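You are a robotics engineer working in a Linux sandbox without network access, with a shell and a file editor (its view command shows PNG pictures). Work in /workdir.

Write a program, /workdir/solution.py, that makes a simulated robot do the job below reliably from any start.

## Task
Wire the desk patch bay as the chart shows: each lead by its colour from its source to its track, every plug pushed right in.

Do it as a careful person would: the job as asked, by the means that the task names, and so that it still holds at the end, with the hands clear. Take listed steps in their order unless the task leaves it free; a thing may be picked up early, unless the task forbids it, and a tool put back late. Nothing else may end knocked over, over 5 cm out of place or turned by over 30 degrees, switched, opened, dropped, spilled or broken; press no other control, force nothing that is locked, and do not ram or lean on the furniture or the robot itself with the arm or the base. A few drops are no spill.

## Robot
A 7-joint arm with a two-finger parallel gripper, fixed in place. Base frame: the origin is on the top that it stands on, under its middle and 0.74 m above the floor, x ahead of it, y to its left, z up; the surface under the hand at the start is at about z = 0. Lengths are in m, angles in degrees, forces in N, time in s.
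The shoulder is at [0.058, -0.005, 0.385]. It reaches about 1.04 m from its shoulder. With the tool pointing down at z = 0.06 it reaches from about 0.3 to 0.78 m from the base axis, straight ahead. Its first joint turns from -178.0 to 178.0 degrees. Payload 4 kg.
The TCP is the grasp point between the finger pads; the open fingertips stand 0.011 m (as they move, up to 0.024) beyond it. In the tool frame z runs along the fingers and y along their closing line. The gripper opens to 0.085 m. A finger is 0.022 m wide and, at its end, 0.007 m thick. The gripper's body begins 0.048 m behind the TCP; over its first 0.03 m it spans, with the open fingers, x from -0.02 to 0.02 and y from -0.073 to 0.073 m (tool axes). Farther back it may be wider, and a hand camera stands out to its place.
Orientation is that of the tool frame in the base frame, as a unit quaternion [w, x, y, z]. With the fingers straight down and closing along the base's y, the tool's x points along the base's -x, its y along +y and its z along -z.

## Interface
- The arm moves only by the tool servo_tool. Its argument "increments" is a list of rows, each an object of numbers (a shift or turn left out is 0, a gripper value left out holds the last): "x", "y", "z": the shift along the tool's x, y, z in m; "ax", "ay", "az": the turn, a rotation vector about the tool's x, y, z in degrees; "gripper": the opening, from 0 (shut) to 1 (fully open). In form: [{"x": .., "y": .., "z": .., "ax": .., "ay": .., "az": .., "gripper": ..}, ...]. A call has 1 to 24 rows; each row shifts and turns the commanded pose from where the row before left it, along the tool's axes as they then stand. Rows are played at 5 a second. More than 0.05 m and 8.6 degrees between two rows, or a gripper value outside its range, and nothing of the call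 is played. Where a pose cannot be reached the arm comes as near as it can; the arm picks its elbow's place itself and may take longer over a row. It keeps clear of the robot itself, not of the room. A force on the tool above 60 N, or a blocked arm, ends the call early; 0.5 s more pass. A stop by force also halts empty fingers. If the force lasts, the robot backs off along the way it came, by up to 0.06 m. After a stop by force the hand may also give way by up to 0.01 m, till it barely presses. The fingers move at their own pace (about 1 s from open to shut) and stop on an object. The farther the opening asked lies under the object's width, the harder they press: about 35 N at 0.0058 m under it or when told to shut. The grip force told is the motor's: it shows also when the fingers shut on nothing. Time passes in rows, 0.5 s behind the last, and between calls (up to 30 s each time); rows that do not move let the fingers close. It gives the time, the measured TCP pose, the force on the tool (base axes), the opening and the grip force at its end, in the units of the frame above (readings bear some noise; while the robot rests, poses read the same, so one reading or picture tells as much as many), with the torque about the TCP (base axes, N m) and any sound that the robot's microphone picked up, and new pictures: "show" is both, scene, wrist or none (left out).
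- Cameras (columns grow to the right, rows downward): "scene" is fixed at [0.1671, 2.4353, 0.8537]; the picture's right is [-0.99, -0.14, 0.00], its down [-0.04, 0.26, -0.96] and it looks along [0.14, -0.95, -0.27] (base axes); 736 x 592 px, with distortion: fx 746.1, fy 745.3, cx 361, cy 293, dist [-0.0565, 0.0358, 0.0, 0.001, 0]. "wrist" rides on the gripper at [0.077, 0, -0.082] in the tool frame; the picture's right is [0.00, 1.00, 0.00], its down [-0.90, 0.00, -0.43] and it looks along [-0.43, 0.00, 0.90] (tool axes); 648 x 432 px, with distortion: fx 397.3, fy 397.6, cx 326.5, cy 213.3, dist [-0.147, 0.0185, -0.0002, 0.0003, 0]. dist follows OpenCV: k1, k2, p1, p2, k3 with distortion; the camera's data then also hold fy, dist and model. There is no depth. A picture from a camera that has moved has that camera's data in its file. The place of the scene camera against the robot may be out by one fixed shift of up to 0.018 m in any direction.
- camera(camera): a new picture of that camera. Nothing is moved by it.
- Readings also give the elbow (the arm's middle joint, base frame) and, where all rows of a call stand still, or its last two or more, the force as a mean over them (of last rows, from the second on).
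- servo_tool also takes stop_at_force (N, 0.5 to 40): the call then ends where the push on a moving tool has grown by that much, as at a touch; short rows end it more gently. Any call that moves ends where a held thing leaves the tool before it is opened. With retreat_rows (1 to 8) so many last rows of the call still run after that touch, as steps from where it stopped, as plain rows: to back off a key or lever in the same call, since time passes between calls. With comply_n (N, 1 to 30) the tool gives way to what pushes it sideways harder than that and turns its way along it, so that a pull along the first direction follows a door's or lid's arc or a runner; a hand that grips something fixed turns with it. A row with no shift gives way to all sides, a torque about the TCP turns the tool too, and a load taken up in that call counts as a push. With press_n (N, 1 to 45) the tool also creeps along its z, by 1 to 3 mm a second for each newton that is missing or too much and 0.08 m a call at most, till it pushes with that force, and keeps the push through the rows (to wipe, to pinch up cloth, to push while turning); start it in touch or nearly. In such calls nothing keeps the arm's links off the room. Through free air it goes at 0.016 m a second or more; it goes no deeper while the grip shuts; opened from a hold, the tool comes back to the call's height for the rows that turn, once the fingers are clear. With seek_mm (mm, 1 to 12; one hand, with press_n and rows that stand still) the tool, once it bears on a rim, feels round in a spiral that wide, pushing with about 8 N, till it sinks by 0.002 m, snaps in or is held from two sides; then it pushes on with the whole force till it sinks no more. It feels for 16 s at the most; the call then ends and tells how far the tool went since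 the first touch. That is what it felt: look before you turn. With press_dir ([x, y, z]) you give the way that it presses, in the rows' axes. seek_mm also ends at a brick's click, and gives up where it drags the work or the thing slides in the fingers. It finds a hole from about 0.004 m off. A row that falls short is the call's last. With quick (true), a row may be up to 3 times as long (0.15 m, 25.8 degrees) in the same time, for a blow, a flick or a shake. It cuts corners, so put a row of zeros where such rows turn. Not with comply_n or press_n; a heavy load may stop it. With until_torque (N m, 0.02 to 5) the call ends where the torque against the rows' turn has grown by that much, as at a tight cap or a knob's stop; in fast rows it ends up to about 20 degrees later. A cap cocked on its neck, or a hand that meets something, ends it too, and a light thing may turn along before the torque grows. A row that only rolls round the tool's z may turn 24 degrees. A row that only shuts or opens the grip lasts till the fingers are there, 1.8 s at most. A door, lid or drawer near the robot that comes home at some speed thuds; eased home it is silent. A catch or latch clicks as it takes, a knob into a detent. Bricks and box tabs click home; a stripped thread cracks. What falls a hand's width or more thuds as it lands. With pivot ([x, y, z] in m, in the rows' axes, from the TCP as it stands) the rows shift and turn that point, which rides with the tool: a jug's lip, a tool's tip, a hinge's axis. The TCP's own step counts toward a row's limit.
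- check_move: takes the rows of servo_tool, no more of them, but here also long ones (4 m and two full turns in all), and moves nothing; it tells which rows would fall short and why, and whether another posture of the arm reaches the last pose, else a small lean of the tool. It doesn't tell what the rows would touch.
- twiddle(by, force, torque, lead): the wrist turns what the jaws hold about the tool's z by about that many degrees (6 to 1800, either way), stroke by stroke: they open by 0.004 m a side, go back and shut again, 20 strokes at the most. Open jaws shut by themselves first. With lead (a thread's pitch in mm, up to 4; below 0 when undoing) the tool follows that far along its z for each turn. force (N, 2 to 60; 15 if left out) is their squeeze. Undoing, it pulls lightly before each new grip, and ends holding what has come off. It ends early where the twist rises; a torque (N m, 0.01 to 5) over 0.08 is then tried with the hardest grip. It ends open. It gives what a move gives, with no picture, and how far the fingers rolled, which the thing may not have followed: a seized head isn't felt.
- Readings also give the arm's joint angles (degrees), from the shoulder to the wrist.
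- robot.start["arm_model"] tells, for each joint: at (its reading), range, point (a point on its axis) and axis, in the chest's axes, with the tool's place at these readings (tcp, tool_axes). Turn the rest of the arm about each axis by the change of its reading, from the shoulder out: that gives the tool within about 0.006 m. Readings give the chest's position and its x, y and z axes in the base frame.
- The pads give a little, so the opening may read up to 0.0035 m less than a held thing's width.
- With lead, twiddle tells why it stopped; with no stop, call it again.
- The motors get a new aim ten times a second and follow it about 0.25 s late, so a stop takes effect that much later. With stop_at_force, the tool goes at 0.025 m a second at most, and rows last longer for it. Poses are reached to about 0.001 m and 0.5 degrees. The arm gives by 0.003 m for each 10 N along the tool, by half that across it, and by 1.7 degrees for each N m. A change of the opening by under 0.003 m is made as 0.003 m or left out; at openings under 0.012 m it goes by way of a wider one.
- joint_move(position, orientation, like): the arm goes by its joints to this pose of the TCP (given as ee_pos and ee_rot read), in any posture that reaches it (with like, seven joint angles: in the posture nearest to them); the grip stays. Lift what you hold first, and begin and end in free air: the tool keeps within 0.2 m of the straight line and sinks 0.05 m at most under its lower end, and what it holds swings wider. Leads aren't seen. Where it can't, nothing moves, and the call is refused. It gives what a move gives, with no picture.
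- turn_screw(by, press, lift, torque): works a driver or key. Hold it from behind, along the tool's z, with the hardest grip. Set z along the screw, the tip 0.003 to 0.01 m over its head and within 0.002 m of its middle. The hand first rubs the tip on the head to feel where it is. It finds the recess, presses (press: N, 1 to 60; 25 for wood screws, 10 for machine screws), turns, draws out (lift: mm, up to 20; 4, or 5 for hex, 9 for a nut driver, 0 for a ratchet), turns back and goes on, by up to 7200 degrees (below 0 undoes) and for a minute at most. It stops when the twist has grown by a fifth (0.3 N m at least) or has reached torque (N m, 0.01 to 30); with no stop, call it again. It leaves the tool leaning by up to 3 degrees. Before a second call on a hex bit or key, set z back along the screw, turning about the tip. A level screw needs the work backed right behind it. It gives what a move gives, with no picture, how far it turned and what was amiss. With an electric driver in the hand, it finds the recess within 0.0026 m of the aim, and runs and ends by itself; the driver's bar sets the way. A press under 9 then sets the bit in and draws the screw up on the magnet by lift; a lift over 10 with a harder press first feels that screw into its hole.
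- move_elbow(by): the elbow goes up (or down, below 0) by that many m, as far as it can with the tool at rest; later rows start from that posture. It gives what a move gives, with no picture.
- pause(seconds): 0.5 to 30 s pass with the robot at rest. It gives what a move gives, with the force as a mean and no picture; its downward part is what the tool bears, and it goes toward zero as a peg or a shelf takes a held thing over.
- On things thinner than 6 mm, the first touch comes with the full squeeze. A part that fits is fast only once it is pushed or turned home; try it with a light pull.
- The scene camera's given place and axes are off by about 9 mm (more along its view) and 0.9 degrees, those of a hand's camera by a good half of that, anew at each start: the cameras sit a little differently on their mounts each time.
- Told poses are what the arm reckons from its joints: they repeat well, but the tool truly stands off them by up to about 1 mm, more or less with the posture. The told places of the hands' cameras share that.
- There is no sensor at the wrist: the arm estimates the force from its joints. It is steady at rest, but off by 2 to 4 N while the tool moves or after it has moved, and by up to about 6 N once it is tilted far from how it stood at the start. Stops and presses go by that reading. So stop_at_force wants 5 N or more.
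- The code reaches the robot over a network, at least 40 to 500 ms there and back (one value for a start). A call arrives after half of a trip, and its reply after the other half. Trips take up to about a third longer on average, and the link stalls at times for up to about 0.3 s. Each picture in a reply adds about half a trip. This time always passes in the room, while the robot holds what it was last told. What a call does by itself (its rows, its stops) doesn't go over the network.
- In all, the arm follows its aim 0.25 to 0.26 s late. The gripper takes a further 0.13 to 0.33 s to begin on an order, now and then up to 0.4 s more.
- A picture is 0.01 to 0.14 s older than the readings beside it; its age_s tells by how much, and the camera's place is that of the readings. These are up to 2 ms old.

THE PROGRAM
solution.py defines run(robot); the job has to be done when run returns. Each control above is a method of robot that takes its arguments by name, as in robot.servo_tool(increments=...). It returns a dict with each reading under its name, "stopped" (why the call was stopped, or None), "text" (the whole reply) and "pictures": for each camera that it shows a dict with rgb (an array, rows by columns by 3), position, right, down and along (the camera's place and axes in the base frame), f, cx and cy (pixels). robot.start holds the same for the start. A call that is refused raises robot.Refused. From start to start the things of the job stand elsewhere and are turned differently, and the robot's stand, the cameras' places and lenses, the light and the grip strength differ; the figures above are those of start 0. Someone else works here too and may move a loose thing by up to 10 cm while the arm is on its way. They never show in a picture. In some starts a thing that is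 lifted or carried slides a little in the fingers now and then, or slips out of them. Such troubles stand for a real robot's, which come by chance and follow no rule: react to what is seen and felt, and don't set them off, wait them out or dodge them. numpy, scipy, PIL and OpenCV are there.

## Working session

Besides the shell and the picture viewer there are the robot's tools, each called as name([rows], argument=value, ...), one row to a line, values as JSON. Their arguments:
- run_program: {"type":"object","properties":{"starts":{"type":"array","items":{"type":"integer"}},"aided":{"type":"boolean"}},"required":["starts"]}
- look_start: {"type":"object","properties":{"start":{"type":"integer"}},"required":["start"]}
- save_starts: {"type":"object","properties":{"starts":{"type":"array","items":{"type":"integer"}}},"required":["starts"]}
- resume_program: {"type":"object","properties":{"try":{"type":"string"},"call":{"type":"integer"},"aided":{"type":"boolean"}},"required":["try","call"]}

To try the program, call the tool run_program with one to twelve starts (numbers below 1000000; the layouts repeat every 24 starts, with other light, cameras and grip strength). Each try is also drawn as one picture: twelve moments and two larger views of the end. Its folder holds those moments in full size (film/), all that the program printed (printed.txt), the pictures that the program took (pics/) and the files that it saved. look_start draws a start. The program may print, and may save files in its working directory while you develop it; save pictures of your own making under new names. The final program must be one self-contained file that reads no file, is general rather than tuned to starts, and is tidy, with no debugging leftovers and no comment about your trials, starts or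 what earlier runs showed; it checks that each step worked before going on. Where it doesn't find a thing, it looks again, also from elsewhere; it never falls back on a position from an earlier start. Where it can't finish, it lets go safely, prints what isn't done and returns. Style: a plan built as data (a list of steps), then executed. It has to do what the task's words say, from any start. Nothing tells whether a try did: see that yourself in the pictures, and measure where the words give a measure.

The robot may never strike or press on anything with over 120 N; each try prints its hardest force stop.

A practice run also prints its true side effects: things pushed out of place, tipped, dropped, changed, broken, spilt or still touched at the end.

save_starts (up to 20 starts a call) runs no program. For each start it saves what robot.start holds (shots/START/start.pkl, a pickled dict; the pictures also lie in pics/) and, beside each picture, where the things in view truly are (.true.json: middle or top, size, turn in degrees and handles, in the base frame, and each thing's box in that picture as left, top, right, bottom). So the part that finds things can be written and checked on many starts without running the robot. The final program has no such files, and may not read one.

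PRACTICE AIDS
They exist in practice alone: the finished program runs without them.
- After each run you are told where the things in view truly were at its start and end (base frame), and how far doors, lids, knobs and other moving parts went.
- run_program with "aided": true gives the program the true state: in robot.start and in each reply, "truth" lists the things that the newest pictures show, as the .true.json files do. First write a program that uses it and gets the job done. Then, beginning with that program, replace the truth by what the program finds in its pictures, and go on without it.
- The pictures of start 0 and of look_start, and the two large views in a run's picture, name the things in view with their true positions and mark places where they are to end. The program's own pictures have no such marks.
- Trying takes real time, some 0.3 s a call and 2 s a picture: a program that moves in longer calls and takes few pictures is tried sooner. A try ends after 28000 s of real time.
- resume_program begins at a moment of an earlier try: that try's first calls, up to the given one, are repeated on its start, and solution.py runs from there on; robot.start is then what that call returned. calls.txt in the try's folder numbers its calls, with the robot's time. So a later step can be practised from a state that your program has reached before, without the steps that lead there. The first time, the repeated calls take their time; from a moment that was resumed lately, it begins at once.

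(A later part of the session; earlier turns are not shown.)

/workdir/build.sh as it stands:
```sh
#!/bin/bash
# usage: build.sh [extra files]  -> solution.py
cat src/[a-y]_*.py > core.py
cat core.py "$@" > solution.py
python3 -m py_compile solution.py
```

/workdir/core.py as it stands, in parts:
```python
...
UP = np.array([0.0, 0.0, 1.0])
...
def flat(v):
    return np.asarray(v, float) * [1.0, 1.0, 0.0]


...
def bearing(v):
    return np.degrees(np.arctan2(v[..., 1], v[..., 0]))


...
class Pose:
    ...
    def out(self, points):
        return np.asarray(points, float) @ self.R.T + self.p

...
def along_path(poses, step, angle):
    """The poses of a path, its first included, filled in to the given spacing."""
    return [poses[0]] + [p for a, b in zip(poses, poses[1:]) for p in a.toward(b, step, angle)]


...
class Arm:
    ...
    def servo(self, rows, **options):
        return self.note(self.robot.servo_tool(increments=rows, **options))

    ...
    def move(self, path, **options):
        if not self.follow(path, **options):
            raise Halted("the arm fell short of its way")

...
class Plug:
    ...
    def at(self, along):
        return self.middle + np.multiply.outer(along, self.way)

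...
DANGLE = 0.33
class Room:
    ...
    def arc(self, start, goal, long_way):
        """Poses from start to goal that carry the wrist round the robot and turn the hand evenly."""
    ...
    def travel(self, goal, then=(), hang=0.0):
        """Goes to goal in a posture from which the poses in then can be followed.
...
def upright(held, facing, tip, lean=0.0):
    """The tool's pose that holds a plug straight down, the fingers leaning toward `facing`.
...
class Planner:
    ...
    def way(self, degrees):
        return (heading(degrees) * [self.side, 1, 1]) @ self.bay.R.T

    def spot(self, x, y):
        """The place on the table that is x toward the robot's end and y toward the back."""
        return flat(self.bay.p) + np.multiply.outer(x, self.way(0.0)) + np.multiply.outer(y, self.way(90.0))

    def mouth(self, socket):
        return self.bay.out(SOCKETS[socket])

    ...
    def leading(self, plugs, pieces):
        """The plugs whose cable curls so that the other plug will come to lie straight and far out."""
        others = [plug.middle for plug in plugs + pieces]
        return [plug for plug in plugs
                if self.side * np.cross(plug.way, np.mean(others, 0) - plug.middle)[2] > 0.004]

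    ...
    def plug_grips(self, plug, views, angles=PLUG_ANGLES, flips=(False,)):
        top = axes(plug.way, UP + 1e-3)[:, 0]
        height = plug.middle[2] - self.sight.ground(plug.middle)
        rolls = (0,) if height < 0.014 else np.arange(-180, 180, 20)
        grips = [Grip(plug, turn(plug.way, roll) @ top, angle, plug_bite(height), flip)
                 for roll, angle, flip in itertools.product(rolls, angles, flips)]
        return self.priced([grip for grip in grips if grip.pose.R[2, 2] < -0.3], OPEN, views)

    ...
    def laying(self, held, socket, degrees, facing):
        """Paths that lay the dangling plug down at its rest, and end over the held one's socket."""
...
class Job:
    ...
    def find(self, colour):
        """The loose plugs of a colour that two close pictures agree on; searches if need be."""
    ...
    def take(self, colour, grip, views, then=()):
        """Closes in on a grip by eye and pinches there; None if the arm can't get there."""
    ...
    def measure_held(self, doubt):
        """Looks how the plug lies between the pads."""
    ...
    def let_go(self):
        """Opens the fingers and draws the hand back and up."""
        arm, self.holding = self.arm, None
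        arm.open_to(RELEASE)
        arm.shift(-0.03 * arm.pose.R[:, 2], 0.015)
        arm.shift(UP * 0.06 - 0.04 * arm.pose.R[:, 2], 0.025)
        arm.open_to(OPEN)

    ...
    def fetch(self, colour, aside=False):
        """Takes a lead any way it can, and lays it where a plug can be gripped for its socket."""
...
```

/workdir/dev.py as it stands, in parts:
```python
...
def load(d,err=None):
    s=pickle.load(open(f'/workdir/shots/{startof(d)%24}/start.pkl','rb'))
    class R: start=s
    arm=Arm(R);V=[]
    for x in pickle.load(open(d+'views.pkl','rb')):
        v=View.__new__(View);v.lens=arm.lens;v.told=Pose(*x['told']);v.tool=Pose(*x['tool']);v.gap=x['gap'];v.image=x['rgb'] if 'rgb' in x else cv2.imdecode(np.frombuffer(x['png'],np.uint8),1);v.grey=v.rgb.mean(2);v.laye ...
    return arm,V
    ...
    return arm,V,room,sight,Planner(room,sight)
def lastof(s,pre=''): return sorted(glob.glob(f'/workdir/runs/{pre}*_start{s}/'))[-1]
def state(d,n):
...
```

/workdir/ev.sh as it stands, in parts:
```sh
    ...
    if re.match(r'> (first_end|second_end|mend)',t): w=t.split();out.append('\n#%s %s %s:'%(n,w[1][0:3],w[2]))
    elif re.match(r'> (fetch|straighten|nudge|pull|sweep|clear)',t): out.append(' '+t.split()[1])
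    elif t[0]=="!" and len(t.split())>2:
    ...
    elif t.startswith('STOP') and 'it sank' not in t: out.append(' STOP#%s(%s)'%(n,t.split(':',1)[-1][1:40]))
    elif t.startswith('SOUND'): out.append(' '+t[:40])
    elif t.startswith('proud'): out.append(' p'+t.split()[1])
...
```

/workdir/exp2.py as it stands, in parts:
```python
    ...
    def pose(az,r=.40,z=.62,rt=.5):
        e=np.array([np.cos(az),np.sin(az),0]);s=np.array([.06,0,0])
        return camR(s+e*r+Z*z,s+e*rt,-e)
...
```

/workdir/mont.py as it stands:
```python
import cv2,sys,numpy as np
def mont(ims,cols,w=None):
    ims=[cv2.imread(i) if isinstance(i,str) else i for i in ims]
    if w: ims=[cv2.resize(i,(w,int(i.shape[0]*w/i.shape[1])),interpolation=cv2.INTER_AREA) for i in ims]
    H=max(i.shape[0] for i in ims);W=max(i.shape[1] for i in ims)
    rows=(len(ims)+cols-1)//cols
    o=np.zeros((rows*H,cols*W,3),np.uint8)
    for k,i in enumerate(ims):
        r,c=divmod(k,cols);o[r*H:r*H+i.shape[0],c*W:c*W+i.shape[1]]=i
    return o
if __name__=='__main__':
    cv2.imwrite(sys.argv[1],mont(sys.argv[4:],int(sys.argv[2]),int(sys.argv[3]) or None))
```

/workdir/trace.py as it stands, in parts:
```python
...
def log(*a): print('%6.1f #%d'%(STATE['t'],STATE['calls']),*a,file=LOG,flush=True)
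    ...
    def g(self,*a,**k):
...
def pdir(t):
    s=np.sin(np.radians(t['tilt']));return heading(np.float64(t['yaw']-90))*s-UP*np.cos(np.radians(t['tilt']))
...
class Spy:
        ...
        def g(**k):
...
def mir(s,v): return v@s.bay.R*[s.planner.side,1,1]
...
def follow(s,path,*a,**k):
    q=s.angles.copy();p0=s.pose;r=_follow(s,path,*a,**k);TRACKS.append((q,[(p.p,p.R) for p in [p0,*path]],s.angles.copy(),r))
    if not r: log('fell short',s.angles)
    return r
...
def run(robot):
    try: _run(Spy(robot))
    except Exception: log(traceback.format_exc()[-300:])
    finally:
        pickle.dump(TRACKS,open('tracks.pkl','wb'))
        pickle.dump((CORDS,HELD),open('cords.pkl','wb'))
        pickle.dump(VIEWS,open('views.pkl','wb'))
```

```bash
cd /workdir; sed -i "s/(fetch|straighten|nudge|pull|sweep|clear)/(fetch|straighten|nudge|pull|sweep|clear)/; s/    elif t.startswith('SOUND')/    elif t.startswith('found') and ' D' in t: out.append(' '+re.sub(r'.* h(\\\\d+)\\\\) r(\\\\d+) D(\\\\d+).*',r'r\\\\2D\\\\3h\\\\1',t))\n    elif t.startswith('joint_move'): out.append(' J')\n    elif t.startswith('SOUND')/" ev.sh; ./ev.sh 0 1 2 4 5 8
```

```text
== runs/029_start0/log.txt
#55 fir yellow: p-0.4
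#116 sec yellow: r130D250h287 p0.0
#185 fir red: fetch p0.2
#289 sec red: J r111D212h257 [#315 the arm fell short of its way]
#325 sec red: r69D278h332 [#341 the fingers came down on something]
#345 sec red: r82D236h291 straighten [#371 there is no way back to the red plug's rest]
#383 fir blue: [#415 the arm fell short of its way]
#432 fir blue: fetch J J fetch J p-0.6
#619 sec blue: r200D254h208 p7.2 p-0.2
#688 fir green: fetch [#755 the fingers came down on something]
#759 fir green: fetch fetch p0.0
#902 sec green: r222D268h262 p0.0 J
#967 fir orange: fetch J fetch p0.0
#1122 sec orange: r142D280h251 straighten r144D268h235 straighten [#1198 the second orange plug can't be gripped]
#1202 sec orange: r146D268h235 straighten r147D268h235 straighten [#1249 the second orange plug can't be gripped]
#1253 sec orange: r147D268h236 straighten r156D265h235 straighten [#1296 the second orange plug can't be gripped]
#1303 fir white: [#1334 there is no way to the white lead's first socket]
#1364 fir white: J p-0.2
#1451 sec white: J r234D230h208 p0.2
== runs/029_start1/log.txt
#48 fir white: fetch p10.0 p0.0
#163 sec white: r156D217h182 [#212 the white lead is not where it was]
#216 sec white: r156D217h179 [#227 the white lead is not where it was]
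#231 sec white: r156D217h176 [#242 the white lead is not where it was]
#249 fir orange: p-0.2
#309 sec orange: r707D169h103 straighten r249D255h240 p19.4 p0.0
#421 fir green: p0.4
#484 sec green: J r182D242h201 straighten r239D275h252 p0.6
#574 fir blue: fetch p10.2 p0.0
#695 sec blue: r224D257h229 straighten r240D254h229 p10.8 p0.0
#790 fir red: p2.2 p0.2
#865 sec red: r209D251h221 p1.2 p0.0 J
#936 fir yellow: fetch fetch [#1035 there is no way to the yellow lead's first socket]
#1052 fir yellow: fetch fetch J seek p10.6 p0.0
#1206 sec yellow: J r193D297h221 straighten r142D270h184 straighten [#1279 the second yellow plug can't be gripped]
#1283 sec yellow: r139D270h184 straighten r144D268h184 straighten [#1328 the second yellow plug can't be gripped]
#1332 sec yellow: r141D270h186 straighten r141D270h188 straighten [#1378 the second yellow plug can't be gripped]
== runs/029_start2/log.txt
#48 fir white: fetch [#76 the white lead is not where it was]
#80 fir white: fetch p-0.4
#182 sec white: r208D256h221 seek p0.8
#250 fir orange: fetch fetch p-0.4
#398 sec orange: r81D251h296 [#416 the orange lead is not where it was]
#420 sec orange: r81D238h295 straighten [#431 the orange lead is not where it was]
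#435 sec orange: r76D282h325 straighten [#441 the second orange plug can't be reached]
#448 fir green: [#463 the fingers came down on something]
#467 fir green: p0.4
#531 sec green: r207D255h225 p11.2 p0.4
#604 fir blue: fetch p0.2
#713 sec blue: r231D249h228 J p12.8 p3.4 p0.2
#798 fir red: seek p0.4
#865 sec red: r99D302h354 J seek p5.2 p4.0 p4.2 p4.0 [#945 the plug did not go home] J
#962 fir yellow: fetch p10.4 p0.0
#1076 sec yellow: r31D90h289 straighten r227D254h230 straighten [#1132 the second yellow plug can't be gripped]
#1136 sec yellow: r224D255h229 straighten [#1150 the second yellow plug can't be reached]
#1154 sec yellow: r5D306h268 p11.2 p0.6 J
== runs/029_start4/log.txt
#60 fir yellow: p0.2
#122 sec yellow: r169D195h161 p-0.4
#177 fir red: fetch p0.4
#283 sec red: r156D172h120 [#309 the arm fell short of its way]
#319 sec red: r247D254h236 seek p10.4 p0.2
#391 fir blue: p-0.4
#459 sec blue: r207D244h214 seek p9.6 p-0.4
#527 fir green: fetch J p9.8 p-0.2
#659 sec green: r220D233h205 [#679 the arm fell short of its way] seek
#687 sec green: [#719 no loose green plug was found]
#723 sec green: r122D171h123 straighten [#729 the second green plug can't be reached]
#736 fir orange: fetch p-0.6
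#837 sec orange: r35D250h48 p4.8 p4.2 p0.2
#920 fir white: p-0.2
#986 sec white: r240D228h213 straighten r246D254h247 p9.8 p-0.4
== runs/029_start5/log.txt
#51 fir yellow: p10.2 p9.8 p0.0
#136 sec yellow: r180D237h199 straighten [#154 the fingers came down on something]
#158 sec yellow: r187D234h196 p-0.6
#212 fir red: fetch [#270 the fingers came down on something]
#274 fir red: fetch p0.2 STOP#357(the arm was blocked; the commanded pose) STOP#360(the force on the tool passed its limit ) [#360 a move was stopped: stopped in row 6: the force on the tool passed its]
#364 sec red: r84D270h349 [#376 the red lead is not where it was]
#380 sec red: r73D283h291 p-0.2
#445 fir blue: p10.2 p0.8
#525 sec blue: r213D238h209 straighten r245D255h237 p1.0 p-0.2
#619 fir green: fetch p0.2
#730 sec green: r228D247h225 straighten r244D274h258 p10.2 p0.4
#829 fir orange: fetch fetch p0.4
#977 sec orange: r180D296h217 p10.2 p0.2 J
#1063 fir white: J p4.2 p4.6 p4.4 p4.0 [#1147 the plug did not go home]
#1151 sec white: r242D224h205 J p0.0
== runs/029_start8/log.txt
#55 fir yellow: p-0.2
#118 sec yellow: r143D241h277 p3.0 p-0.2
#181 fir red: fetch p-0.2
#276 sec red: r128D221h264 J p0.4
#344 fir blue: [#379 there is no way to the blue lead's first socket]
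#409 fir blue: J [#450 the fingers came down on something]
#454 fir blue: [#467 the fingers came down on something]
#480 fir green: fetch p0.0
#594 sec green: r133D274h290 p3.0 p0.0 fetch fetch [#722 the white lead is not where it was]
#729 fir orange: fetch fetch J p0.2
#873 sec orange: r211D278h232 p0.0
#983 fir white: fetch J [#1033 the white lead is not where it was]
```

```bash
cd /workdir && cat > sv.py <<'EOF'
# sv.py start cols scale views... : montage of the views of the last run of a start
import sys,pickle,cv2,glob,numpy as np
from mont import mont
def views(s,pre=''):
    d=sorted(glob.glob(f'/workdir/runs/{pre}*_start{s}/'))[-1];return d,pickle.load(open(d+'views.pkl','rb'))
def img(V,k,scale,tag=''):
    im=cv2.imdecode(np.frombuffer(V[k]['png'],np.uint8),1)[...,::-1].copy()
    im=cv2.resize(im,None,fx=scale,fy=scale,interpolation=cv2.INTER_AREA);cv2.putText(im,'%s%d'%(tag,k),(3,14),0,.5,(0,255,255),1);return im
if __name__=='__main__':
    cols,scale=int(sys.argv[1]),float(sys.argv[2]);ims=[]
    for a in sys.argv[3:]:
        s,ks=a.split(':');d,V=views(s)
        for k in ks.split(','):
            r=[int(x) for x in k.split('-')]
            ims+=[img(V,i,scale,s+':') for i in range(r[0],r[-1]+1)]
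    cv2.imwrite('v/a.png',mont(ims,cols))
EOF
sed -n '/first_end yellow/,/second_end yellow/p' runs/029_start0/log.txt | cut -c1-210 | head -50; sed -n '/first_end orange/,/second_end orange/p' runs/029_start2/log.txt | grep -v 'check\|press' | cut -c1-180 | tail -32
```

```text
  86.1 #55 > first_end yellow 
  91.3 #58 view 13 [ 0.37 -0.03  0.36]
  91.3 #58 plugs yellow ['Plug([ 0.2715 -0.0814  0.0083] [-0.44  0.89 -0.09] 0.85)err [ 0.2 -0.7  1.1] tilt 84/90', 'Plug([ 0.3122 -0.0621  0.0087] [-0.44  0.89 -0.12] 0.85)err [-0.1 -0.4  1.3] tilt 83/90']
  94.5 #61 view 14 [ 0.45 -0.16  0.32]
  94.5 #61 plugs yellow ['Plug([ 0.3117 -0.0613  0.0082] [-0.45  0.89 -0.09] 0.88)err [-0.7  0.4  1.1] tilt 84/90', 'Plug([ 0.2715 -0.0803  0.009 ] [-0.47  0.87 -0.14] 0.88)err [-0.2  0.2  1.4] tilt 82/90']
  94.5 #61 found yellow (0.168 -0.148 0.008 h296) (0.208 -0.129 0.009 h298)
  94.5 #61 > take yellow Grip( a45 c1.3 Plug([ 0.3117 -0.0613  0.0082] [-0.45  0.89 -0.09] 0.88)) [V13, V14] [Pose([ 0.318 -0.073  0.087] z[-0.29  0.57 -0.77]), Pose([ 0.318 -0.073  0.37 ] z[ 0. -0. -1.]), Pose
 102.8 #64 view 15 [ 0.32 -0.08  0.21]
 102.8 #64 checked Plug([ 0.3116 -0.0616  0.0074] [-0.45  0.89 -0.05] 0.93) err [-0.8  0.1  0.8] tilt 87/90
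 105.1 #66 view 16 [ 0.32 -0.08  0.16]
 105.1 #66 checked Plug([ 0.3112 -0.0621  0.0078] [-0.44  0.9  -0.07] 0.95) err [-1.1 -0.3  1. ] tilt 85/90
 110.7 #71 view 17 [ 0.32 -0.08  0.21]
 110.7 #71 in hand Plug([-0.0031 -0.0006  0.0257] [0.75 0.   0.66] 4.44) 0.0127 err [-0.7  0.6 -1.1] tilt 89/90
 110.7 #71 to first None [(3.3, 265, 245, 0), (3.4, 255, 245, 0), (3.4, 275, 265, 0)] 0.3s
 125.7 #79 view 18 [0.56 0.12 0.47]
 125.7 #79 in hand Plug([-0.0037 -0.0011  0.0249] [0.77 0.01 0.63] 4.39) 0.0127 err [-1.6  0.4  0.2] tilt 46/46
 138.0 #82 > insert [1, 1] [0.424 0.906 0.   ] 
 138.8 #83 view 19 [ 0.49 -0.37  0.12]
 138.8 #83 in hand Plug([-0.0031  0.0009  0.0249] [0.84 0.01 0.55] 3.96) 0.0127 err [-0.8  0.8  0.4] tilt 7/7
 140.8 #85 view 20 [ 0.49 -0.37  0.1 ]
 140.8 #85 in hand Plug([-0.0029  0.001   0.0246] [ 0.85 -0.01  0.52] 4.00) 0.0127 err [-1.   0.3  0.2] tilt 2/1
 148.5 #91 pressed (np.float64(11.9),) [ 0.543  -0.2626  0.0767] [-0.5  0.9  7.4] 0.0127
 151.9 #93 pressed (np.float64(20.9),) [ 0.5436 -0.2624  0.0729] [-4.7  2.5 20.7] 0.0127
 155.5 #97 view 21 [ 0.49 -0.37  0.05]
 155.5 #97 proud -0.4 [0.052]
 163.8 #104 view 22 [ 0.48 -0.44  0.34]
 167.9 #107 view 23 [ 0.48 -0.23  0.45]
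 171.0 #110 view 24 [ 0.31 -0.26  0.41]
 175.2 #113 travel failed Pose([ 0.388 -0.061  0.31 ] z[ 0.26 -0.49 -0.83])
 178.9 #116 view 25 [0.48 0.02 0.4 ]
 178.9 #116 > second_end yellow 
 534.0 #318 plugs orange ['Plug([ 0.5087 -0.3683  0.0075] [ 0.44 -0.9  -0.05] 0.89)', 'Plug([ 0.4513 -0.3776  0.0094] [ 0.45 -0.88 -0.16] 0.86)']
 534.0 #318 found orange (-0.197 -0.213 0.008 h199) (-0.163 -0.260 0.009 h198)
 534.0 #318 any grips 22 [Grip( a75 c0.0 Plug([ 0.5087 -0.3683  0.0075] [ 0.44 -0.9  -0.05] 0.89)), Grip( a90 c0.0 Plug([ 0.5087 -0.3683  0.0075] [ 0.44 -0.9  -0.05] 0.89)), Grip( 
 534.0 #318 lanes 147 [[Pose([ 0.515 -0.488  0.383] z[ 0.1  -0.18 -0.98]), Pose([ 0.515 -0.488  0.333] z[ 0.1  -0.18 -0.98]), Pose([ 0.449 -0.376  0.033] z[ 0.1  -0.18 -0.98])]] 1.
 534.0 #318 > take orange Grip( a75 c0.0 Plug([ 0.5087 -0.3683  0.0075] [ 0.44 -0.9  -0.05] 0.89)) [V70, V71] [Pose([ 0.509 -0.369  0.088] z[ 0.09 -0.19 -0.98]), Pose([ 0.509 -0.36
 545.6 #323 view 72 [ 0.54 -0.42  0.19]
 548.1 #325 view 73 [ 0.54 -0.43  0.13]
 577.7 #342 view 74 [ 0.45 -0.39  0.3 ]
 577.7 #342 plugs orange ['Plug([ 0.4523 -0.3784  0.0083] [ 0.49 -0.87 -0.1 ] 0.87)', 'Plug([ 0.44   -0.4036  0.0082] [ 0.68 -0.72 -0.09] 0.87)']
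 581.2 #345 view 75 [ 0.58 -0.32  0.27]
 581.2 #345 plugs orange ['Plug([ 0.4397 -0.4033  0.0094] [ 0.67 -0.72 -0.16] 0.92)', 'Plug([ 0.4525 -0.3788  0.0075] [ 0.47 -0.88 -0.05] 0.91)']
 581.2 #345 found orange (-0.173 -0.286 0.009 h182) (-0.165 -0.260 0.008 h197)
 581.2 #345 > take orange Grip( a45 c0.9 Plug([ 0.4525 -0.3788  0.0075] [ 0.47 -0.88 -0.05] 0.91)) [V74, V75] [Pose([ 0.446 -0.367  0.087] z[ 0.31 -0.59 -0.74]), Pose([ 0.446 -0.36
 600.7 #349 view 76 [ 0.44 -0.36  0.2 ]
 603.2 #351 view 77 [ 0.45 -0.37  0.15]
 609.3 #356 view 78 [ 0.45 -0.38  0.2 ]
 609.3 #356 in hand Plug([-0.0028 -0.      0.0246] [ 0.78 -0.02  0.63] 4.01) 0.0127 
 609.3 #356 to first None [(6.7, 255, 245, 0), (7.2, 265, 245, 0), (7.2, 245, 245, 0)] 0.4s
 622.6 #362 view 79 [ 0.32 -0.42  0.45]
 622.6 #362 in hand Plug([-0.0033 -0.      0.0238] [ 0.78 -0.03  0.62] 4.02) 0.0127 
 634.5 #365 > insert [0, 3] [-0.332 -0.943  0.   ] 
 635.4 #366 view 80 [0.55 0.01 0.11]
 635.4 #366 in hand Plug([-0.0044  0.      0.0247] [0.83 0.01 0.56] 3.79) 0.0127 
 637.6 #368 view 81 [0.55 0.01 0.1 ]
 637.6 #368 in hand Plug([-0.0039  0.      0.0247] [0.82 0.01 0.57] 3.53) 0.0127 
 653.0 #379 view 82 [0.55 0.01 0.06]
 653.0 #379 proud -0.4 []
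 661.4 #386 view 83 [0.62 0.12 0.34]
 665.6 #389 view 84 [ 0.52 -0.05  0.45]
 669.0 #392 view 85 [0.4  0.06 0.41]
 681.8 #398 view 86 [ 0.17 -0.11  0.4 ]
 681.8 #398 > second_end orange 
```

```bash
cd /workdir && for s in 0 1 2 4 5 8; do echo -n "$s: "; awk '/ view /{v=$4} /> second_end/{if(!seen[$5]++) printf "%s=%s ",$5,v}' runs/029_start$s/log.txt; echo; done; python3 sv.py 4 0.6 0:22-25 2:83-86
```

```text
0: yellow=25 red=62 blue=117 green=174 orange=216 white=270 
1: white=34 orange=69 green=101 blue=139 red=171 yellow=239 
2: white=43 orange=86 green=113 blue=147 red=174 yellow=207 
4: yellow=24 red=58 blue=90 green=126 orange=166 white=194 
5: yellow=26 red=73 blue=103 green=142 orange=190 white=218 
8: yellow=25 red=59 green=112 orange=170 
```

View /workdir/v/a.png

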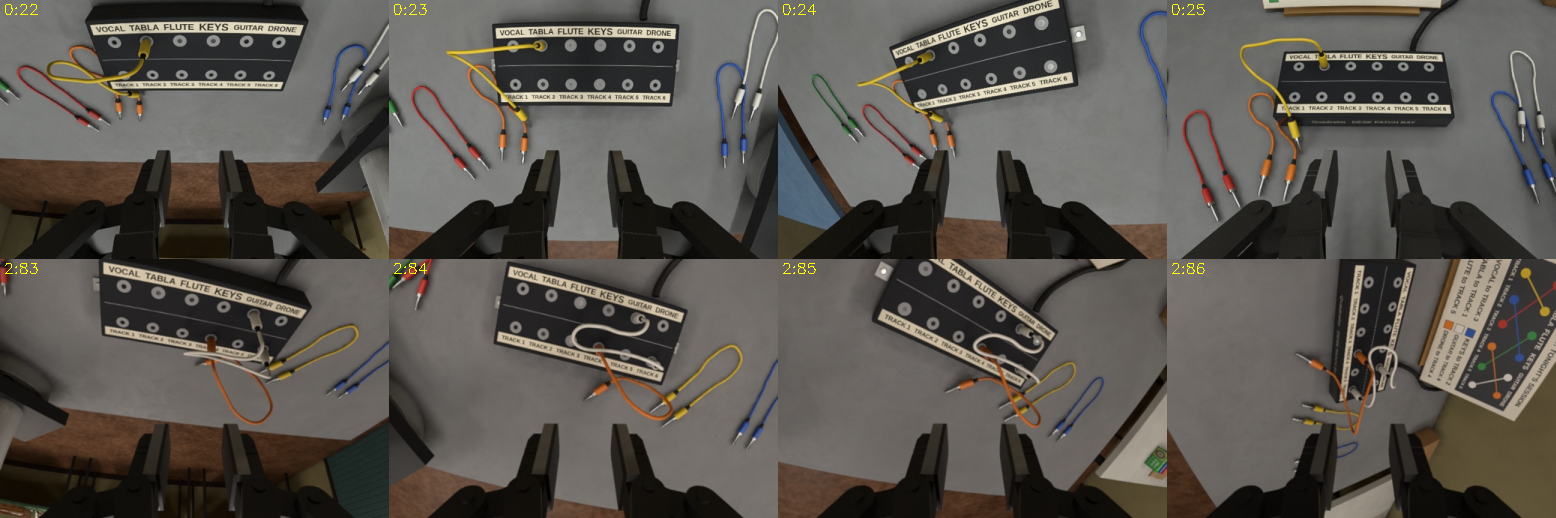

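```bash
cd /workdir && for s in 0 1 2 5 7 8; do echo "== $s"; grep ' R ' runs/026_start$s/log.txt | cut -d' ' -f3- | sed 's/.*#[0-9]* R //' | awk 'NR==1{print;next} {printf "%s%s", $0, (NR%4==1?"\n":" | ")}' | head -5; done
```

```text
== 0
== 1
hand 1 mirror -1.0 orange [-0.478  -0.2657  0.3394]
T Y-60 d-10 l45 unseen | T Y-60 d-10 l70 unseen | T Y-60 d25 l45 unseen | T Y-60 d25 l70 unseen
T Y0 d-10 l45 unseen | T Y0 d-10 l70 unseen | T Y0 d25 l45 unseen | T Y0 d25 l70 unseen
T Y75 d-10 l45 unseen | T Y75 d-10 l70 unseen | T Y75 d25 l45 unseen | T Y75 d25 l70 unseen
T Y150 d-10 l45 unseen | T Y150 d-10 l70 unseen | T Y150 d25 l45 unseen | T Y150 d25 l70 unseen
== 2
hand -1 mirror -1.0 green [-0.38   -0.2644  0.3393]
T Y0 d-10 l45 r122 D212 z32 h140 t32 v17 | T Y0 d-10 l70 r177 D207 z22 h177 t55 v18 | T Y0 d25 l45 r50 D245 z30 h102 t37 v19 | T Y0 d25 l70 r80 D218 z35 h120 t16 v20
T Y50 d-10 l45 r213 D215 z19 h193 t62 v21 | T Y50 d-10 l70 r213 D216 z19 h194 t62 v22 | T Y50 d25 l45 r190 D230 z17 h204 t65 v23 | T Y50 d25 l70 r214 D229 z16 h209 t68 v24
T Y100 d-10 l45 r171 D214 z18 h183 t63 v25 | T Y100 d-10 l70 r199 D225 z13 h201 t73 v26 | T Y100 d25 l45 r210 D236 z12 h216 t74 v27 | T Y100 d25 l70 r202 D229 z13 h206 t73 v28
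T Y150 d-10 l45 r227 D243 z9 h227 t79 v29 | T Y150 d-10 l70 r216 D236 z10 h217 t78 v30 | T Y150 d25 l45 r238 D246 z9 h234 t80 v31 | T Y150 d25 l70 r221 D242 z10 h225 t79 v32
== 5
hand -1 mirror 1.0 blue [ 0.4375 -0.2679  0.3396]
T Y0 d-10 l45 r151 D225 z29 h166 t40 v17 | T Y0 d-10 l70 r165 D212 z21 h174 t57 v18 | T Y0 d25 l45 r85 D220 z33 h134 t26 v19 | T Y0 d25 l70 r102 D215 z27 h149 t44 v20
T Y50 d-10 l45 r204 D219 z12 h197 t75 v21 | T Y50 d-10 l70 r190 D217 z13 h192 t73 v22 | T Y50 d25 l45 r227 D240 z9 h223 t80 v23 | T Y50 d25 l70 r217 D235 z10 h217 t79 v24
T Y100 d-10 l45 r217 D233 z10 h214 t78 v25 | T Y100 d-10 l70 r222 D232 z10 h213 t78 v26 | T Y100 d25 l45 r235 D250 z8 h236 t82 v27 | T Y100 d25 l70 r233 D247 z8 h232 t83 v28
T Y150 d-10 l45 r236 D247 z8 h233 t83 v29 | T Y150 d-10 l70 r231 D245 z8 h231 t81 v30 | T Y150 d25 l45 r244 D258 z7 h250 t83 v31 | T Y150 d25 l70 r246 D256 z7 h246 t83 v32
== 7
hand -1 mirror 1.0 blue [ 0.4374 -0.1659  0.3393]
T Y0 d-10 l45 r135 D213 z24 h167 t52 v17 | T Y0 d-10 l70 r180 D206 z17 h180 t65 v18 | T Y0 d25 l45 r62 D231 z33 h119 t26 v19 | T Y0 d25 l70 r96 D216 z30 h145 t37 v20
T Y50 d-10 l45 r206 D214 z12 h193 t74 v21 | T Y50 d-10 l70 r187 D215 z13 h190 t73 v22 | T Y50 d25 l45 r230 D237 z10 h221 t79 v23 | T Y50 d25 l70 r229 D234 z10 h218 t79 v24
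T Y100 d-10 l45 r229 D232 z8 h215 t82 v25 | T Y100 d-10 l70 r219 D229 z8 h212 t83 v26 | T Y100 d25 l45 r247 D248 z7 h239 t83 v27 | T Y100 d25 l70 r237 D240 z7 h227 t83 v28
T Y150 d-10 l45 r243 D248 z7 h237 t83 v29 | T Y150 d-10 l70 r243 D244 z7 h232 t83 v30 | T Y150 d25 l45 r253 D257 z7 h249 t83 v31 | T Y150 d25 l70 r254 D258 z7 h250 t83 v32
== 8
hand 1 mirror 1.0 orange [ 0.3356 -0.2695  0.3395]
T Y-60 d-10 l45 r52 D289 z33 h67 t26 v17 | T Y-60 d-10 l70 r169 D304 z25 h52 t50 v18 | T Y-60 d25 l45 r183 D309 z23 h34 t55 v19 | T Y-60 d25 l70 r186 D314 z21 h15 t57 v20
T Y0 d-10 l45 r45 D265 z28 h56 t41 v21 | T Y0 d-10 l70 r52 D300 z34 h42 t22 v22 | T Y0 d25 l45 r137 D302 z29 h69 t41 v23 | T Y0 d25 l70 r160 D327 z22 h10 t56 v24
T Y75 d-10 l45 r55 D264 z28 h59 t42 v25 | T Y75 d-10 l70 r64 D233 z22 h42 t55 v26 | T Y75 d25 l45 r164 D290 z21 h76 t58 v27 | T Y75 d25 l70 r82 D245 z22 h46 t55 v28
T Y150 d-10 l45 r124 D247 z19 h49 t63 v29 | T Y150 d-10 l70 r116 D246 z19 h46 t62 v30 | T Y150 d25 l45 r100 D276 z26 h60 t47 v31 | T Y150 d25 l70 r86 D265 z25 h54 t48 v32
```

```bash
cd /workdir && for s in 5 7; do echo "== $s"; grep ' R S' runs/026_start$s/log.txt | sed 's/.*#[0-9]* R //' | awk '{printf "%s%s", $0, (NR%4==0?"\n":" | ")}' ; done; for s in 0 1 2 4 5 8; do grep -A200 '> first_end' runs/029_start$s/log.txt | awk -v s=$s '/> take/{a=$6} /to first/{p=$0; sub(/.*None \[\(/,"",p); sub(/\).*/,"",p)} /in hand/{h=$0} /> second_end/{c=$5;f=1} /found/{if(f&&!seen[c]++){print s,c,a,p,$(NF-2),$(NF-1),$NF};f=0}'; done
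```

```text
== 5
S Y0 d-10 l45 r190 D228 z8 h198 t82 v33 | S Y0 d-10 l70 r187 D228 z8 h196 t82 v34 | S Y0 d25 l45 r130 D243 z32 h162 t30 v35 | S Y0 d25 l70 r178 D217 z8 h182 t82 v36
S Y50 d-10 l45 r226 D227 z7 h208 t83 v37 | S Y50 d-10 l70 r221 D217 z15 h204 t69 v38 | S Y50 d25 l45 r225 D236 z7 h216 t83 v39 | S Y50 d25 l70 r234 D238 z7 h221 t83 v40
S Y100 d-10 l45 r242 D235 z7 h218 t83 v41 | S Y100 d-10 l70 r250 D236 z7 h221 t83 v42 | == 7
S Y0 d-10 l45 r191 D214 z8 h180 t82 v33 | S Y0 d-10 l70 r213 D221 z8 h198 t83 v34 | S Y0 d25 l45 r205 D211 z7 h177 t83 v35 | S Y0 d25 l70 r229 D231 z7 h211 t83 v36
0 yellow Grip( 3.3, 265, 245, 0 h287) r130 D250
0 red Grip( 5.1, 245, 235, 0 h257) r111 D212
0 blue Grip( 2.1, 255, 255, 0 h208) r200 D254
0 green Grip( 7.1, 275, 235, 0 h262) r222 D268
0 orange Grip( 15.2, 255, 255, 0 h251) r142 D280
0 white Grip( 3.8, 265, 255, 0 h208) r234 D230
1 white Grip( 1.9, 255, 245, 0 h182) r156 D217
1 orange Grip( 4.7, 245, 245, 0 h103) r707 D169
1 green Grip( 15.1, 275, 265, 1 h201) r182 D242
1 blue Grip( 7.5, 265, 235, 0 h229) r224 D257
1 red Grip( 15.1, 255, 255, 0 h221) r209 D251
1 yellow Grip( 13.9, 255, 265, 1 h221) r193 D297
2 white Grip( 1.8, 255, 255, 0 h221) r208 D256
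2 orange Grip( 6.7, 255, 245, 0 h296) r81 D251
2 green Grip( 3.4, 265, 265, 0 h225) r207 D255
2 blue Grip( 5.7, 275, 235, 0 h228) r231 D249
2 red Grip( 15.5, 255, 245, 0 h354) r99 D302
2 yellow Grip( 5.2, 265, 275, 0 h289) r31 D90
4 yellow Grip( 2.7, 255, 235, 0 h161) r169 D195
4 red Grip( 6.8, 255, 235, 1 h120) r156 D172
4 blue Grip( 5.6, 255, 255, 0 h214) r207 D244
4 green Grip( 7.1, 265, 235, 0 h205) r220 D233
4 orange Grip( 14.2, 265, 265, 0 h48) r35 D250
4 white Grip( 16.0, 245, 205, 0 h213) r240 D228
5 yellow Grip( 1.9, 255, 255, 0 h199) r180 D237
5 red Grip( 7.2, 255, 235, 0 h349) r84 D270
5 blue Grip( 6.5, 245, 245, 0 h209) r213 D238
5 green Grip( 8.1, 265, 235, 0 h225) r228 D247
5 orange Grip( 15.0, 255, 255, 0 h217) r180 D296
5 white Grip( 14.7, 245, 205, 0 h205) r242 D224
8 yellow Grip( 3.8, 265, 245, 0 h277) r143 D241
8 red Grip( 7.4, 255, 235, 0 h264) r128 D221
8 green Grip( 5.8, 255, 255, 0 h290) r133 D274
8 orange Grip( 5.1, 255, 255, 0 h232) r211 D278
```

```bash
cd /workdir && ls runs/026_start7/pics | head -5; ls runs/026_start7/pics | wc -l; ls runs/026_start7/pics | grep scene | grep png | tr '\n' ' '; cat rr.py | head -30
```

```text
000_scene.json
000_scene.png
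000_wrist.json
000_wrist.png
007_wrist.json
118
000_scene.png 090_scene.png 097_scene.png 104_scene.png 110_scene.png 117_scene.png 123_scene.png 130_scene.png 136_scene.png 143_scene.png 149_scene.png 156_scene.png 162_scene.png 169_scene.png 176_scene.png 183_scene.png 189_scene.png 195_scene.png 200_scene.png 206_scene.png 211_scene.png import glob,sys,re,collections
T=collections.OrderedDict();heads=[]
for f in sorted(glob.glob('runs/%s_*/log.txt'%sys.argv[1])):
    L=[l.split(' R ')[1].strip() for l in open(f) if ' R ' in l]
    if not L: continue
    heads.append(f.split('/')[1]+' '+L[0]);S=L[0].split()[1]
    for l in L[1:]:
        w=l.split()
        if len(w)>4: T.setdefault((S,*w[:4]),{})[len(heads)]=' '.join(w[4:9]).replace(' z7','').replace(' z6','').replace(' z8','').replace(' t83','')
print('\n'.join(heads))
for k in sorted(T,key=lambda k:k[0]): print(' '.join(k).ljust(20),' | '.join(T[k][i].ljust(24) for i in T[k]))
```

```bash
cd /workdir && python3 - <<'EOF'
import cv2,glob
from mont import mont
fs=sorted(glob.glob('runs/026_start7/pics/*_scene.png'))[1:]
ims=[]
for k in (0,2,4,8,12,14,16,18):
    im=cv2.imread(fs[k])[290:400,290:470];im=cv2.resize(im,None,fx=2.2,fy=2.2,interpolation=cv2.INTER_CUBIC);cv2.putText(im,str(k),(3,14),0,.5,(0,255,255),1);ims.append(im)
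cv2.imwrite('v/a.png',mont(ims,4))
EOF
grep -n 'in hand\|R hand\| R T Y0' runs/026_start7/log.txt | cut -c1-120 | head
```

```text
37: 109.0 #62 in hand Plug([-0.0031  0.0013  0.0241] [0.75 0.   0.66] 3.52) 0.0132 err [-0.2  1.  -0.5] tilt 90/91
38: 109.0 #62 R hand -1 mirror 1.0 blue [ 0.4374 -0.1659  0.3393]
41: 131.8 #70 R T Y0 d-10 l45 r135 D213 z24 h167 t52 v17
43: 148.5 #75 R T Y0 d-10 l70 r180 D206 z17 h180 t65 v18
45: 167.2 #81 R T Y0 d25 l45 r62 D231 z33 h119 t26 v19
47: 184.0 #86 R T Y0 d25 l70 r96 D216 z30 h145 t37 v20
```

View /workdir/v/a.png

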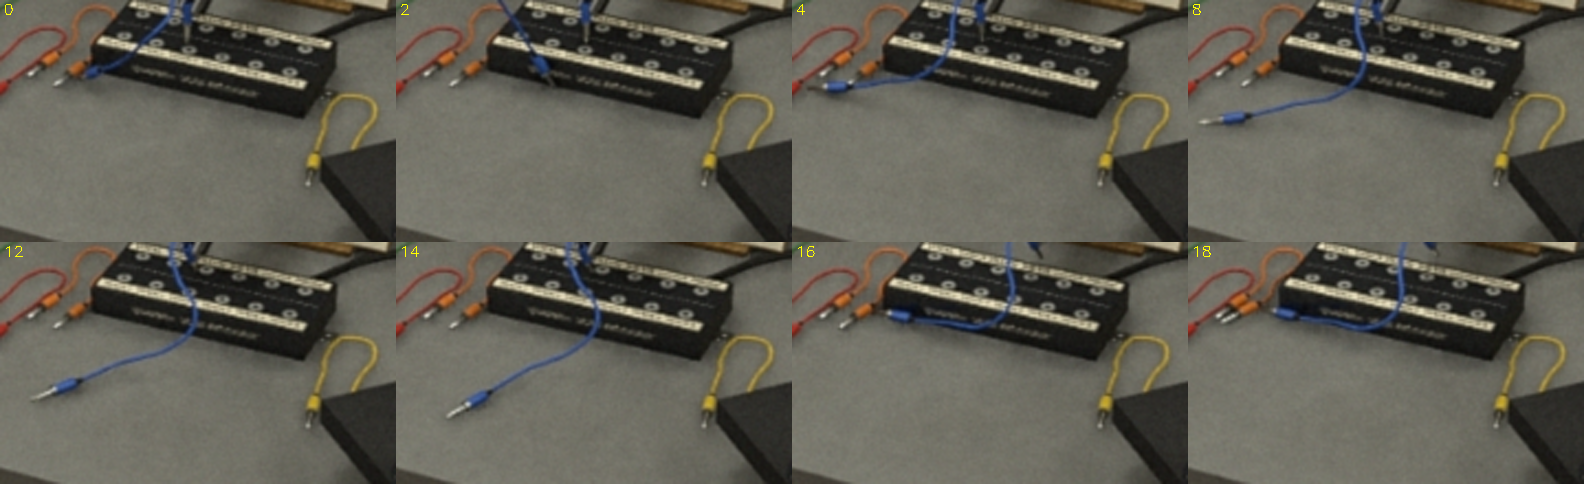

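```bash
cd /workdir && python3 sv.py 4 0.6 0:18-21 2:79-82
```

```text
(no output)
```

View /workdir/v/a.png

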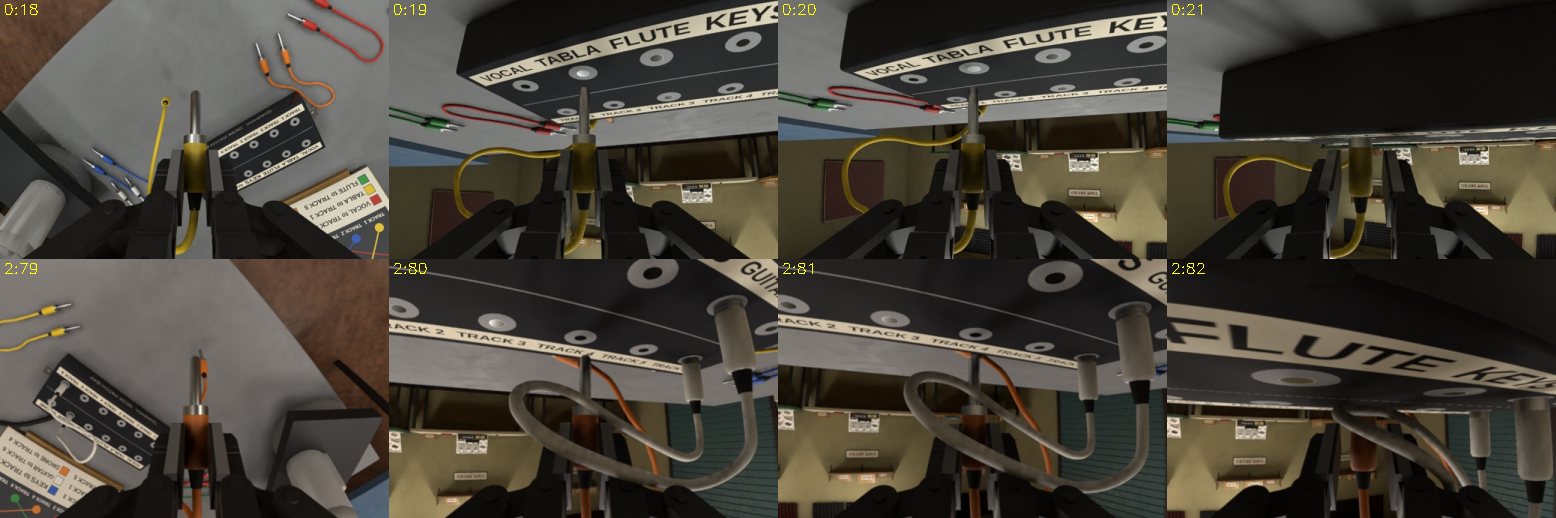

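```bash
cd /workdir && cat > e7.py <<'EOF'

class Exp:
    def __init__(s,robot):
        s.job=job=Job(robot);s.arm=job.arm;s.room=job.room
        for step in (job.find_the_bay, job.read_the_chart, job.measure_the_bay, job.survey_the_table): step()
        s.pl=job.planner;s.H=lambda d:s.pl.way(np.float64(d));s.used=set()
    def leads(s,hand=1):
        job,pl=s.job,s.pl
        for colour in sorted(job.last_seen,key=lambda c:-mir(job,job.last_seen[c]-job.bay.p)[0]+.3*(c=='white')):
            if colour in s.used: continue
            s.used.add(colour)
            try:
                for k in range(2):
                    plugs,views=job.find(colour)
                    fit=pl.leading(plugs,[])
                    if hand<0: fit=[p for p in plugs if p not in fit]
                    G=[g for p in fit for g in pl.plug_grips(p,views,(35,40,45)) if g.cost<4]
                    if any(job.take(colour,g,views,[g.lifted]) for g in G[:2]): break
                    if k==0: job.fetch(colour)
                else: continue
                s.arm.move([job.holding[1].lifted]);s.held=job.measure_held(2.0);s.colour=colour;s.last=None
                return True
            except Halted: job.let_go()
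    def where(s,tag,mouth):
        arm,job=s.arm,s.job
        r=arm.servo([{}]*2,show='both')
        T=[t for t in r['truth'] if t['name']==s.colour+' plug']
        me=arm.pose.out(s.held.at(.012));T=[t for t in T if np.linalg.norm(t['centre']-me)>.015]
        L=[t for t in r['truth'] if t['name']==s.colour+' patch lead']
        o=''
        if T:
            t=T[0];c=mir(job,np.array(t['centre'])-flat(mouth));w=mir(job,pdir(t))
            o='r%d D%d z%d h%d t%d'%(np.linalg.norm(c[:2])*1000,bearing(c)%360,c[2]*1000,bearing(w)%360,t['tilt'])
        if L: o+=' m%s'%np.int32(mir(job,np.array(L[0]['centre'])-flat(mouth))*1000).tolist()
        log('R',s.colour,tag,o)
    def start(s,path):
        if s.last is None: assert s.room.travel(path[0],path[1:],DANGLE)
        else: s.arm.move(s.last[-2:-4:-1]+[s.last[0]]+s.room.arc(s.last[0],path[0],False)[:-1]+path[:1],step=.03)
        s.arm.servo([{}]*12);s.last=path
    def dump(s,k):
        """drops the lead at the far side"""
        s.arm.move(s.last[-2:-4:-1]+[s.last[0]],step=.03)
        p=upright(s.held,s.H(200),s.pl.spot(-.38,-.24+.1*k)+UP*.33,45)
        if s.room.travel(p,(),DANGLE): s.arm.follow([p+UP*-.15],step=.03)
        s.job.let_go()
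def _run(robot):
    E=Exp(robot);pl=E.pl;arm=E.arm
    socket=(0,2 if pl.side>0 else 3);mouth=pl.mouth(socket)
    for k in range(3):
        if not E.leads(): break
        path=next(pl.laying(E.held,socket,255,E.H(255)))
        for n in range((5,2,2)[k]):
            E.start(path)
            if n==0: E.where('hang',mouth)
            if k==1 and n==0:
                for i in range(3): arm.robot.pause(seconds=30);E.where('hang+',mouth)
            if k==0 and n in(0,4):
                for i,p in enumerate(along_path(path,.08,40)[1:]): arm.move([p],step=.015,angle=6);E.where('  step%d'%i,mouth)
            else: arm.move(path[1:],step=.015 if k<2 else .006,angle=6 if k<2 else 2.5)
            E.where('laid%d'%n,mouth)
        arm.robot.pause(seconds=20);E.where('later',mouth)
        E.dump(k)
EOF
./build.sh trace.py e7.py
```

```text
(no output)
```

run_program(starts=[7,5,2], aided=true)

```text
start 7: the program ran to its end; ended at 131 s after 83 calls; force stops 0; side effects: deskbay blue a is still touched; picture: runs/030_start7/film.png
truly, at the start (base frame, m): red patch lead middle [0.625, 0.416, 0.003]; red plug middle [0.57, 0.52, 0.006], turned -141.0 degrees; red plug middle [0.535, 0.492, 0.006], turned -141.0 degrees; yellow patch lead middle [0.299, 0.085, 0.003]; yellow plug middle [0.22, 0.174, 0.006], turned -125.0 degrees; green patch lead middle [0.801, 0.389, 0.003]; green plug middle [0.754, 0.498, 0.006], turned -145.0 degrees; green plug middle [0.717, 0.472, 0.006], turned -145.0 degrees; white plug middle [0.277, -0.004, 0.007], turned -141.0 degrees; orange patch lead middle [0.645, 0.317, 0.003]; orange plug middle [0.581, 0.406, 0.006], turned -146.0 degrees; orange plug middle [0.544, 0.381, 0.006], turned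 -146.0 degrees
truly, at the end (base frame, m): red patch lead middle [0.625, 0.416, 0.003]; red plug middle [0.57, 0.52, 0.006], turned -141.0 degrees; red plug middle [0.535, 0.492, 0.006], turned -141.0 degrees; yellow patch lead middle [0.299, 0.085, 0.003]; yellow plug middle [0.22, 0.174, 0.006], turned -125.0 degrees; yellow plug middle [0.195, 0.137, 0.006], turned -125.0 degrees; green patch lead middle [0.801, 0.389, 0.003]; green plug middle [0.754, 0.498, 0.006], turned -145.0 degrees; green plug middle [0.717, 0.472, 0.006], turned -145.0 degrees; blue patch lead middle [0.382, 0.225, 0.336]; blue plug middle [0.288, 0.246, 0.419], turned -102.0 degrees; blue plug middle [0.376, 0.196, 0.15], turned 34.0 degrees; white patch lead middle [0.236, -0.118, 0.003]; white plug middle [0.272, -0.004, 0.007], turned 174.0 degrees; white plug middle [0.215, -0.001, 0.007], turned 179.0 degrees; orange patch lead middle [0.645, 0.317, 0.003]

start 5: the program ran to its end; ended at 109 s after 73 calls; force stops 0; side effects: deskbay blue a is still touched; picture: runs/030_start5/film.png
truly, at the start (base frame, m): red patch lead middle [0.822, 0.286, 0.005]; red plug middle [0.775, 0.397, 0.007], turned -147.0 degrees; red plug middle [0.726, 0.356, 0.006], turned -138.0 degrees; yellow patch lead middle [0.322, -0.034, 0.003]; yellow plug middle [0.314, 0.084, 0.006], turned -165.0 degrees; yellow plug middle [0.27, 0.072, 0.006], turned -165.0 degrees; green patch lead middle [0.788, 0.384, 0.003]; green plug middle [0.711, 0.474, 0.006], turned -128.0 degrees; green plug middle [0.683, 0.439, 0.006], turned -129.0 degrees; blue patch lead middle [0.325, -0.198, 0.003]; white patch lead middle [0.464, -0.183, 0.003]; white plug middle [0.365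, -0.118, 0.006], turned -112.0 degrees; white plug middle [0.348, -0.16, 0.006], turned -112.0 degrees; orange patch lead middle [0.673, 0.267, 0.005]; orange plug middle [0.62, 0.318, 0.007], turned -170.0 degrees; orange plug middle [0.575, 0.317, 0.007], turned -167.0 degrees
truly, at the end (base frame, m): red patch lead middle [0.822, 0.286, 0.005]; red plug middle [0.775, 0.397, 0.007], turned -147.0 degrees; red plug middle [0.726, 0.356, 0.006], turned -138.0 degrees; yellow patch lead middle [0.322, -0.034, 0.003]; yellow plug middle [0.314, 0.084, 0.006], turned -165.0 degrees; yellow plug middle [0.27, 0.072, 0.006], turned -165.0 degrees; green patch lead middle [0.788, 0.384, 0.003]; green plug middle [0.711, 0.474, 0.006], turned -128.0 degrees; green plug middle [0.683, 0.439, 0.006], turned -129.0 degrees; blue patch lead middle [0.434, 0.188, 0.33]; blue plug middle [0.337, 0.2, 0.416], turned -108.0 degrees; blue plug middle [0.436, 0.171, 0.141], turned 44.0 degrees; white patch lead middle [0.464, -0.183, 0.003]; white plug middle [0.365, -0.118, 0.006], turned -112.0 degrees; white plug middle [0.348, -0.16, 0.006], turned -112.0 degrees; orange patch lead middle [0.673, 0.267, 0.005]

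start 2: the program ran to its end; ended at 106 s after 72 calls; force stops 0; side effects: deskbay green b is still touched; picture: runs/030_start2/film.png
truly, at the start (base frame, m): red patch lead middle [0.39, 0.154, 0.005]; red plug middle [0.272, 0.158, 0.006], turned -81.0 degrees; red plug middle [0.278, 0.119, 0.007], turned -81.0 degrees; yellow patch lead middle [0.688, -0.288, 0.003]; yellow plug middle [0.57, -0.287, 0.006], turned -80.0 degrees; yellow plug middle [0.578, -0.331, 0.006], turned -80.0 degrees; green patch lead middle [0.334, 0.239, 0.003]; green plug middle [0.216, 0.246, 0.006], turned -82.0 degrees; green plug middle [0.222, 0.202, 0.006], turned -82.0 degrees; blue patch lead middle [0.803, -0.395, 0.003]; blue plug middle [0.698, -0.45, 0.006], turned -52.0 degrees; blue plug middle [0.726, -0.485, 0.006], turned -52.0 degrees; white patch lead middle [0.802, -0.229, 0.004]; white plug middle [0.71, -0.301, 0.008], turned -39.0 degrees; white plug middle [0.74, -0.331, 0.006], turned -42.0 degrees; orange patch lead middle [0.384, 0.116, 0.003]
truly, at the end (base frame, m): red patch lead middle [0.39, 0.154, 0.005]; red plug middle [0.272, 0.158, 0.006], turned -81.0 degrees; red plug middle [0.278, 0.119, 0.007], turned -81.0 degrees; yellow patch lead middle [0.688, -0.288, 0.003]; yellow plug middle [0.57, -0.287, 0.006], turned -80.0 degrees; yellow plug middle [0.578, -0.331, 0.006], turned -80.0 degrees; green patch lead middle [0.441, -0.191, 0.333]; green plug middle [0.456, -0.166, 0.145], turned 122.0 degrees; green plug middle [0.342, -0.186, 0.416], turned -84.0 degrees; blue patch lead middle [0.803, -0.395, 0.003]; blue plug middle [0.698, -0.45, 0.006], turned -52.0 degrees; blue plug middle [0.726,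 -0.485, 0.006], turned -52.0 degrees; white patch lead middle [0.802, -0.229, 0.004]; white plug middle [0.71, -0.301, 0.008], turned -39.0 degrees; white plug middle [0.74, -0.331, 0.006], turned -42.0 degrees; orange patch lead middle [0.384, 0.116, 0.003]
```

```bash
cd /workdir && tail -5 runs/030_start7/log.txt | cut -c1-200
```

```text
  File "solution.py", line 2103, in start
    if s.last is None: assert s.room.travel(path[0],path[1:],DANGLE)
                              ~~~~~~~~~~~~~^^^^^^^^^^^^^^^^^^^^^^^^^
AssertionError
```

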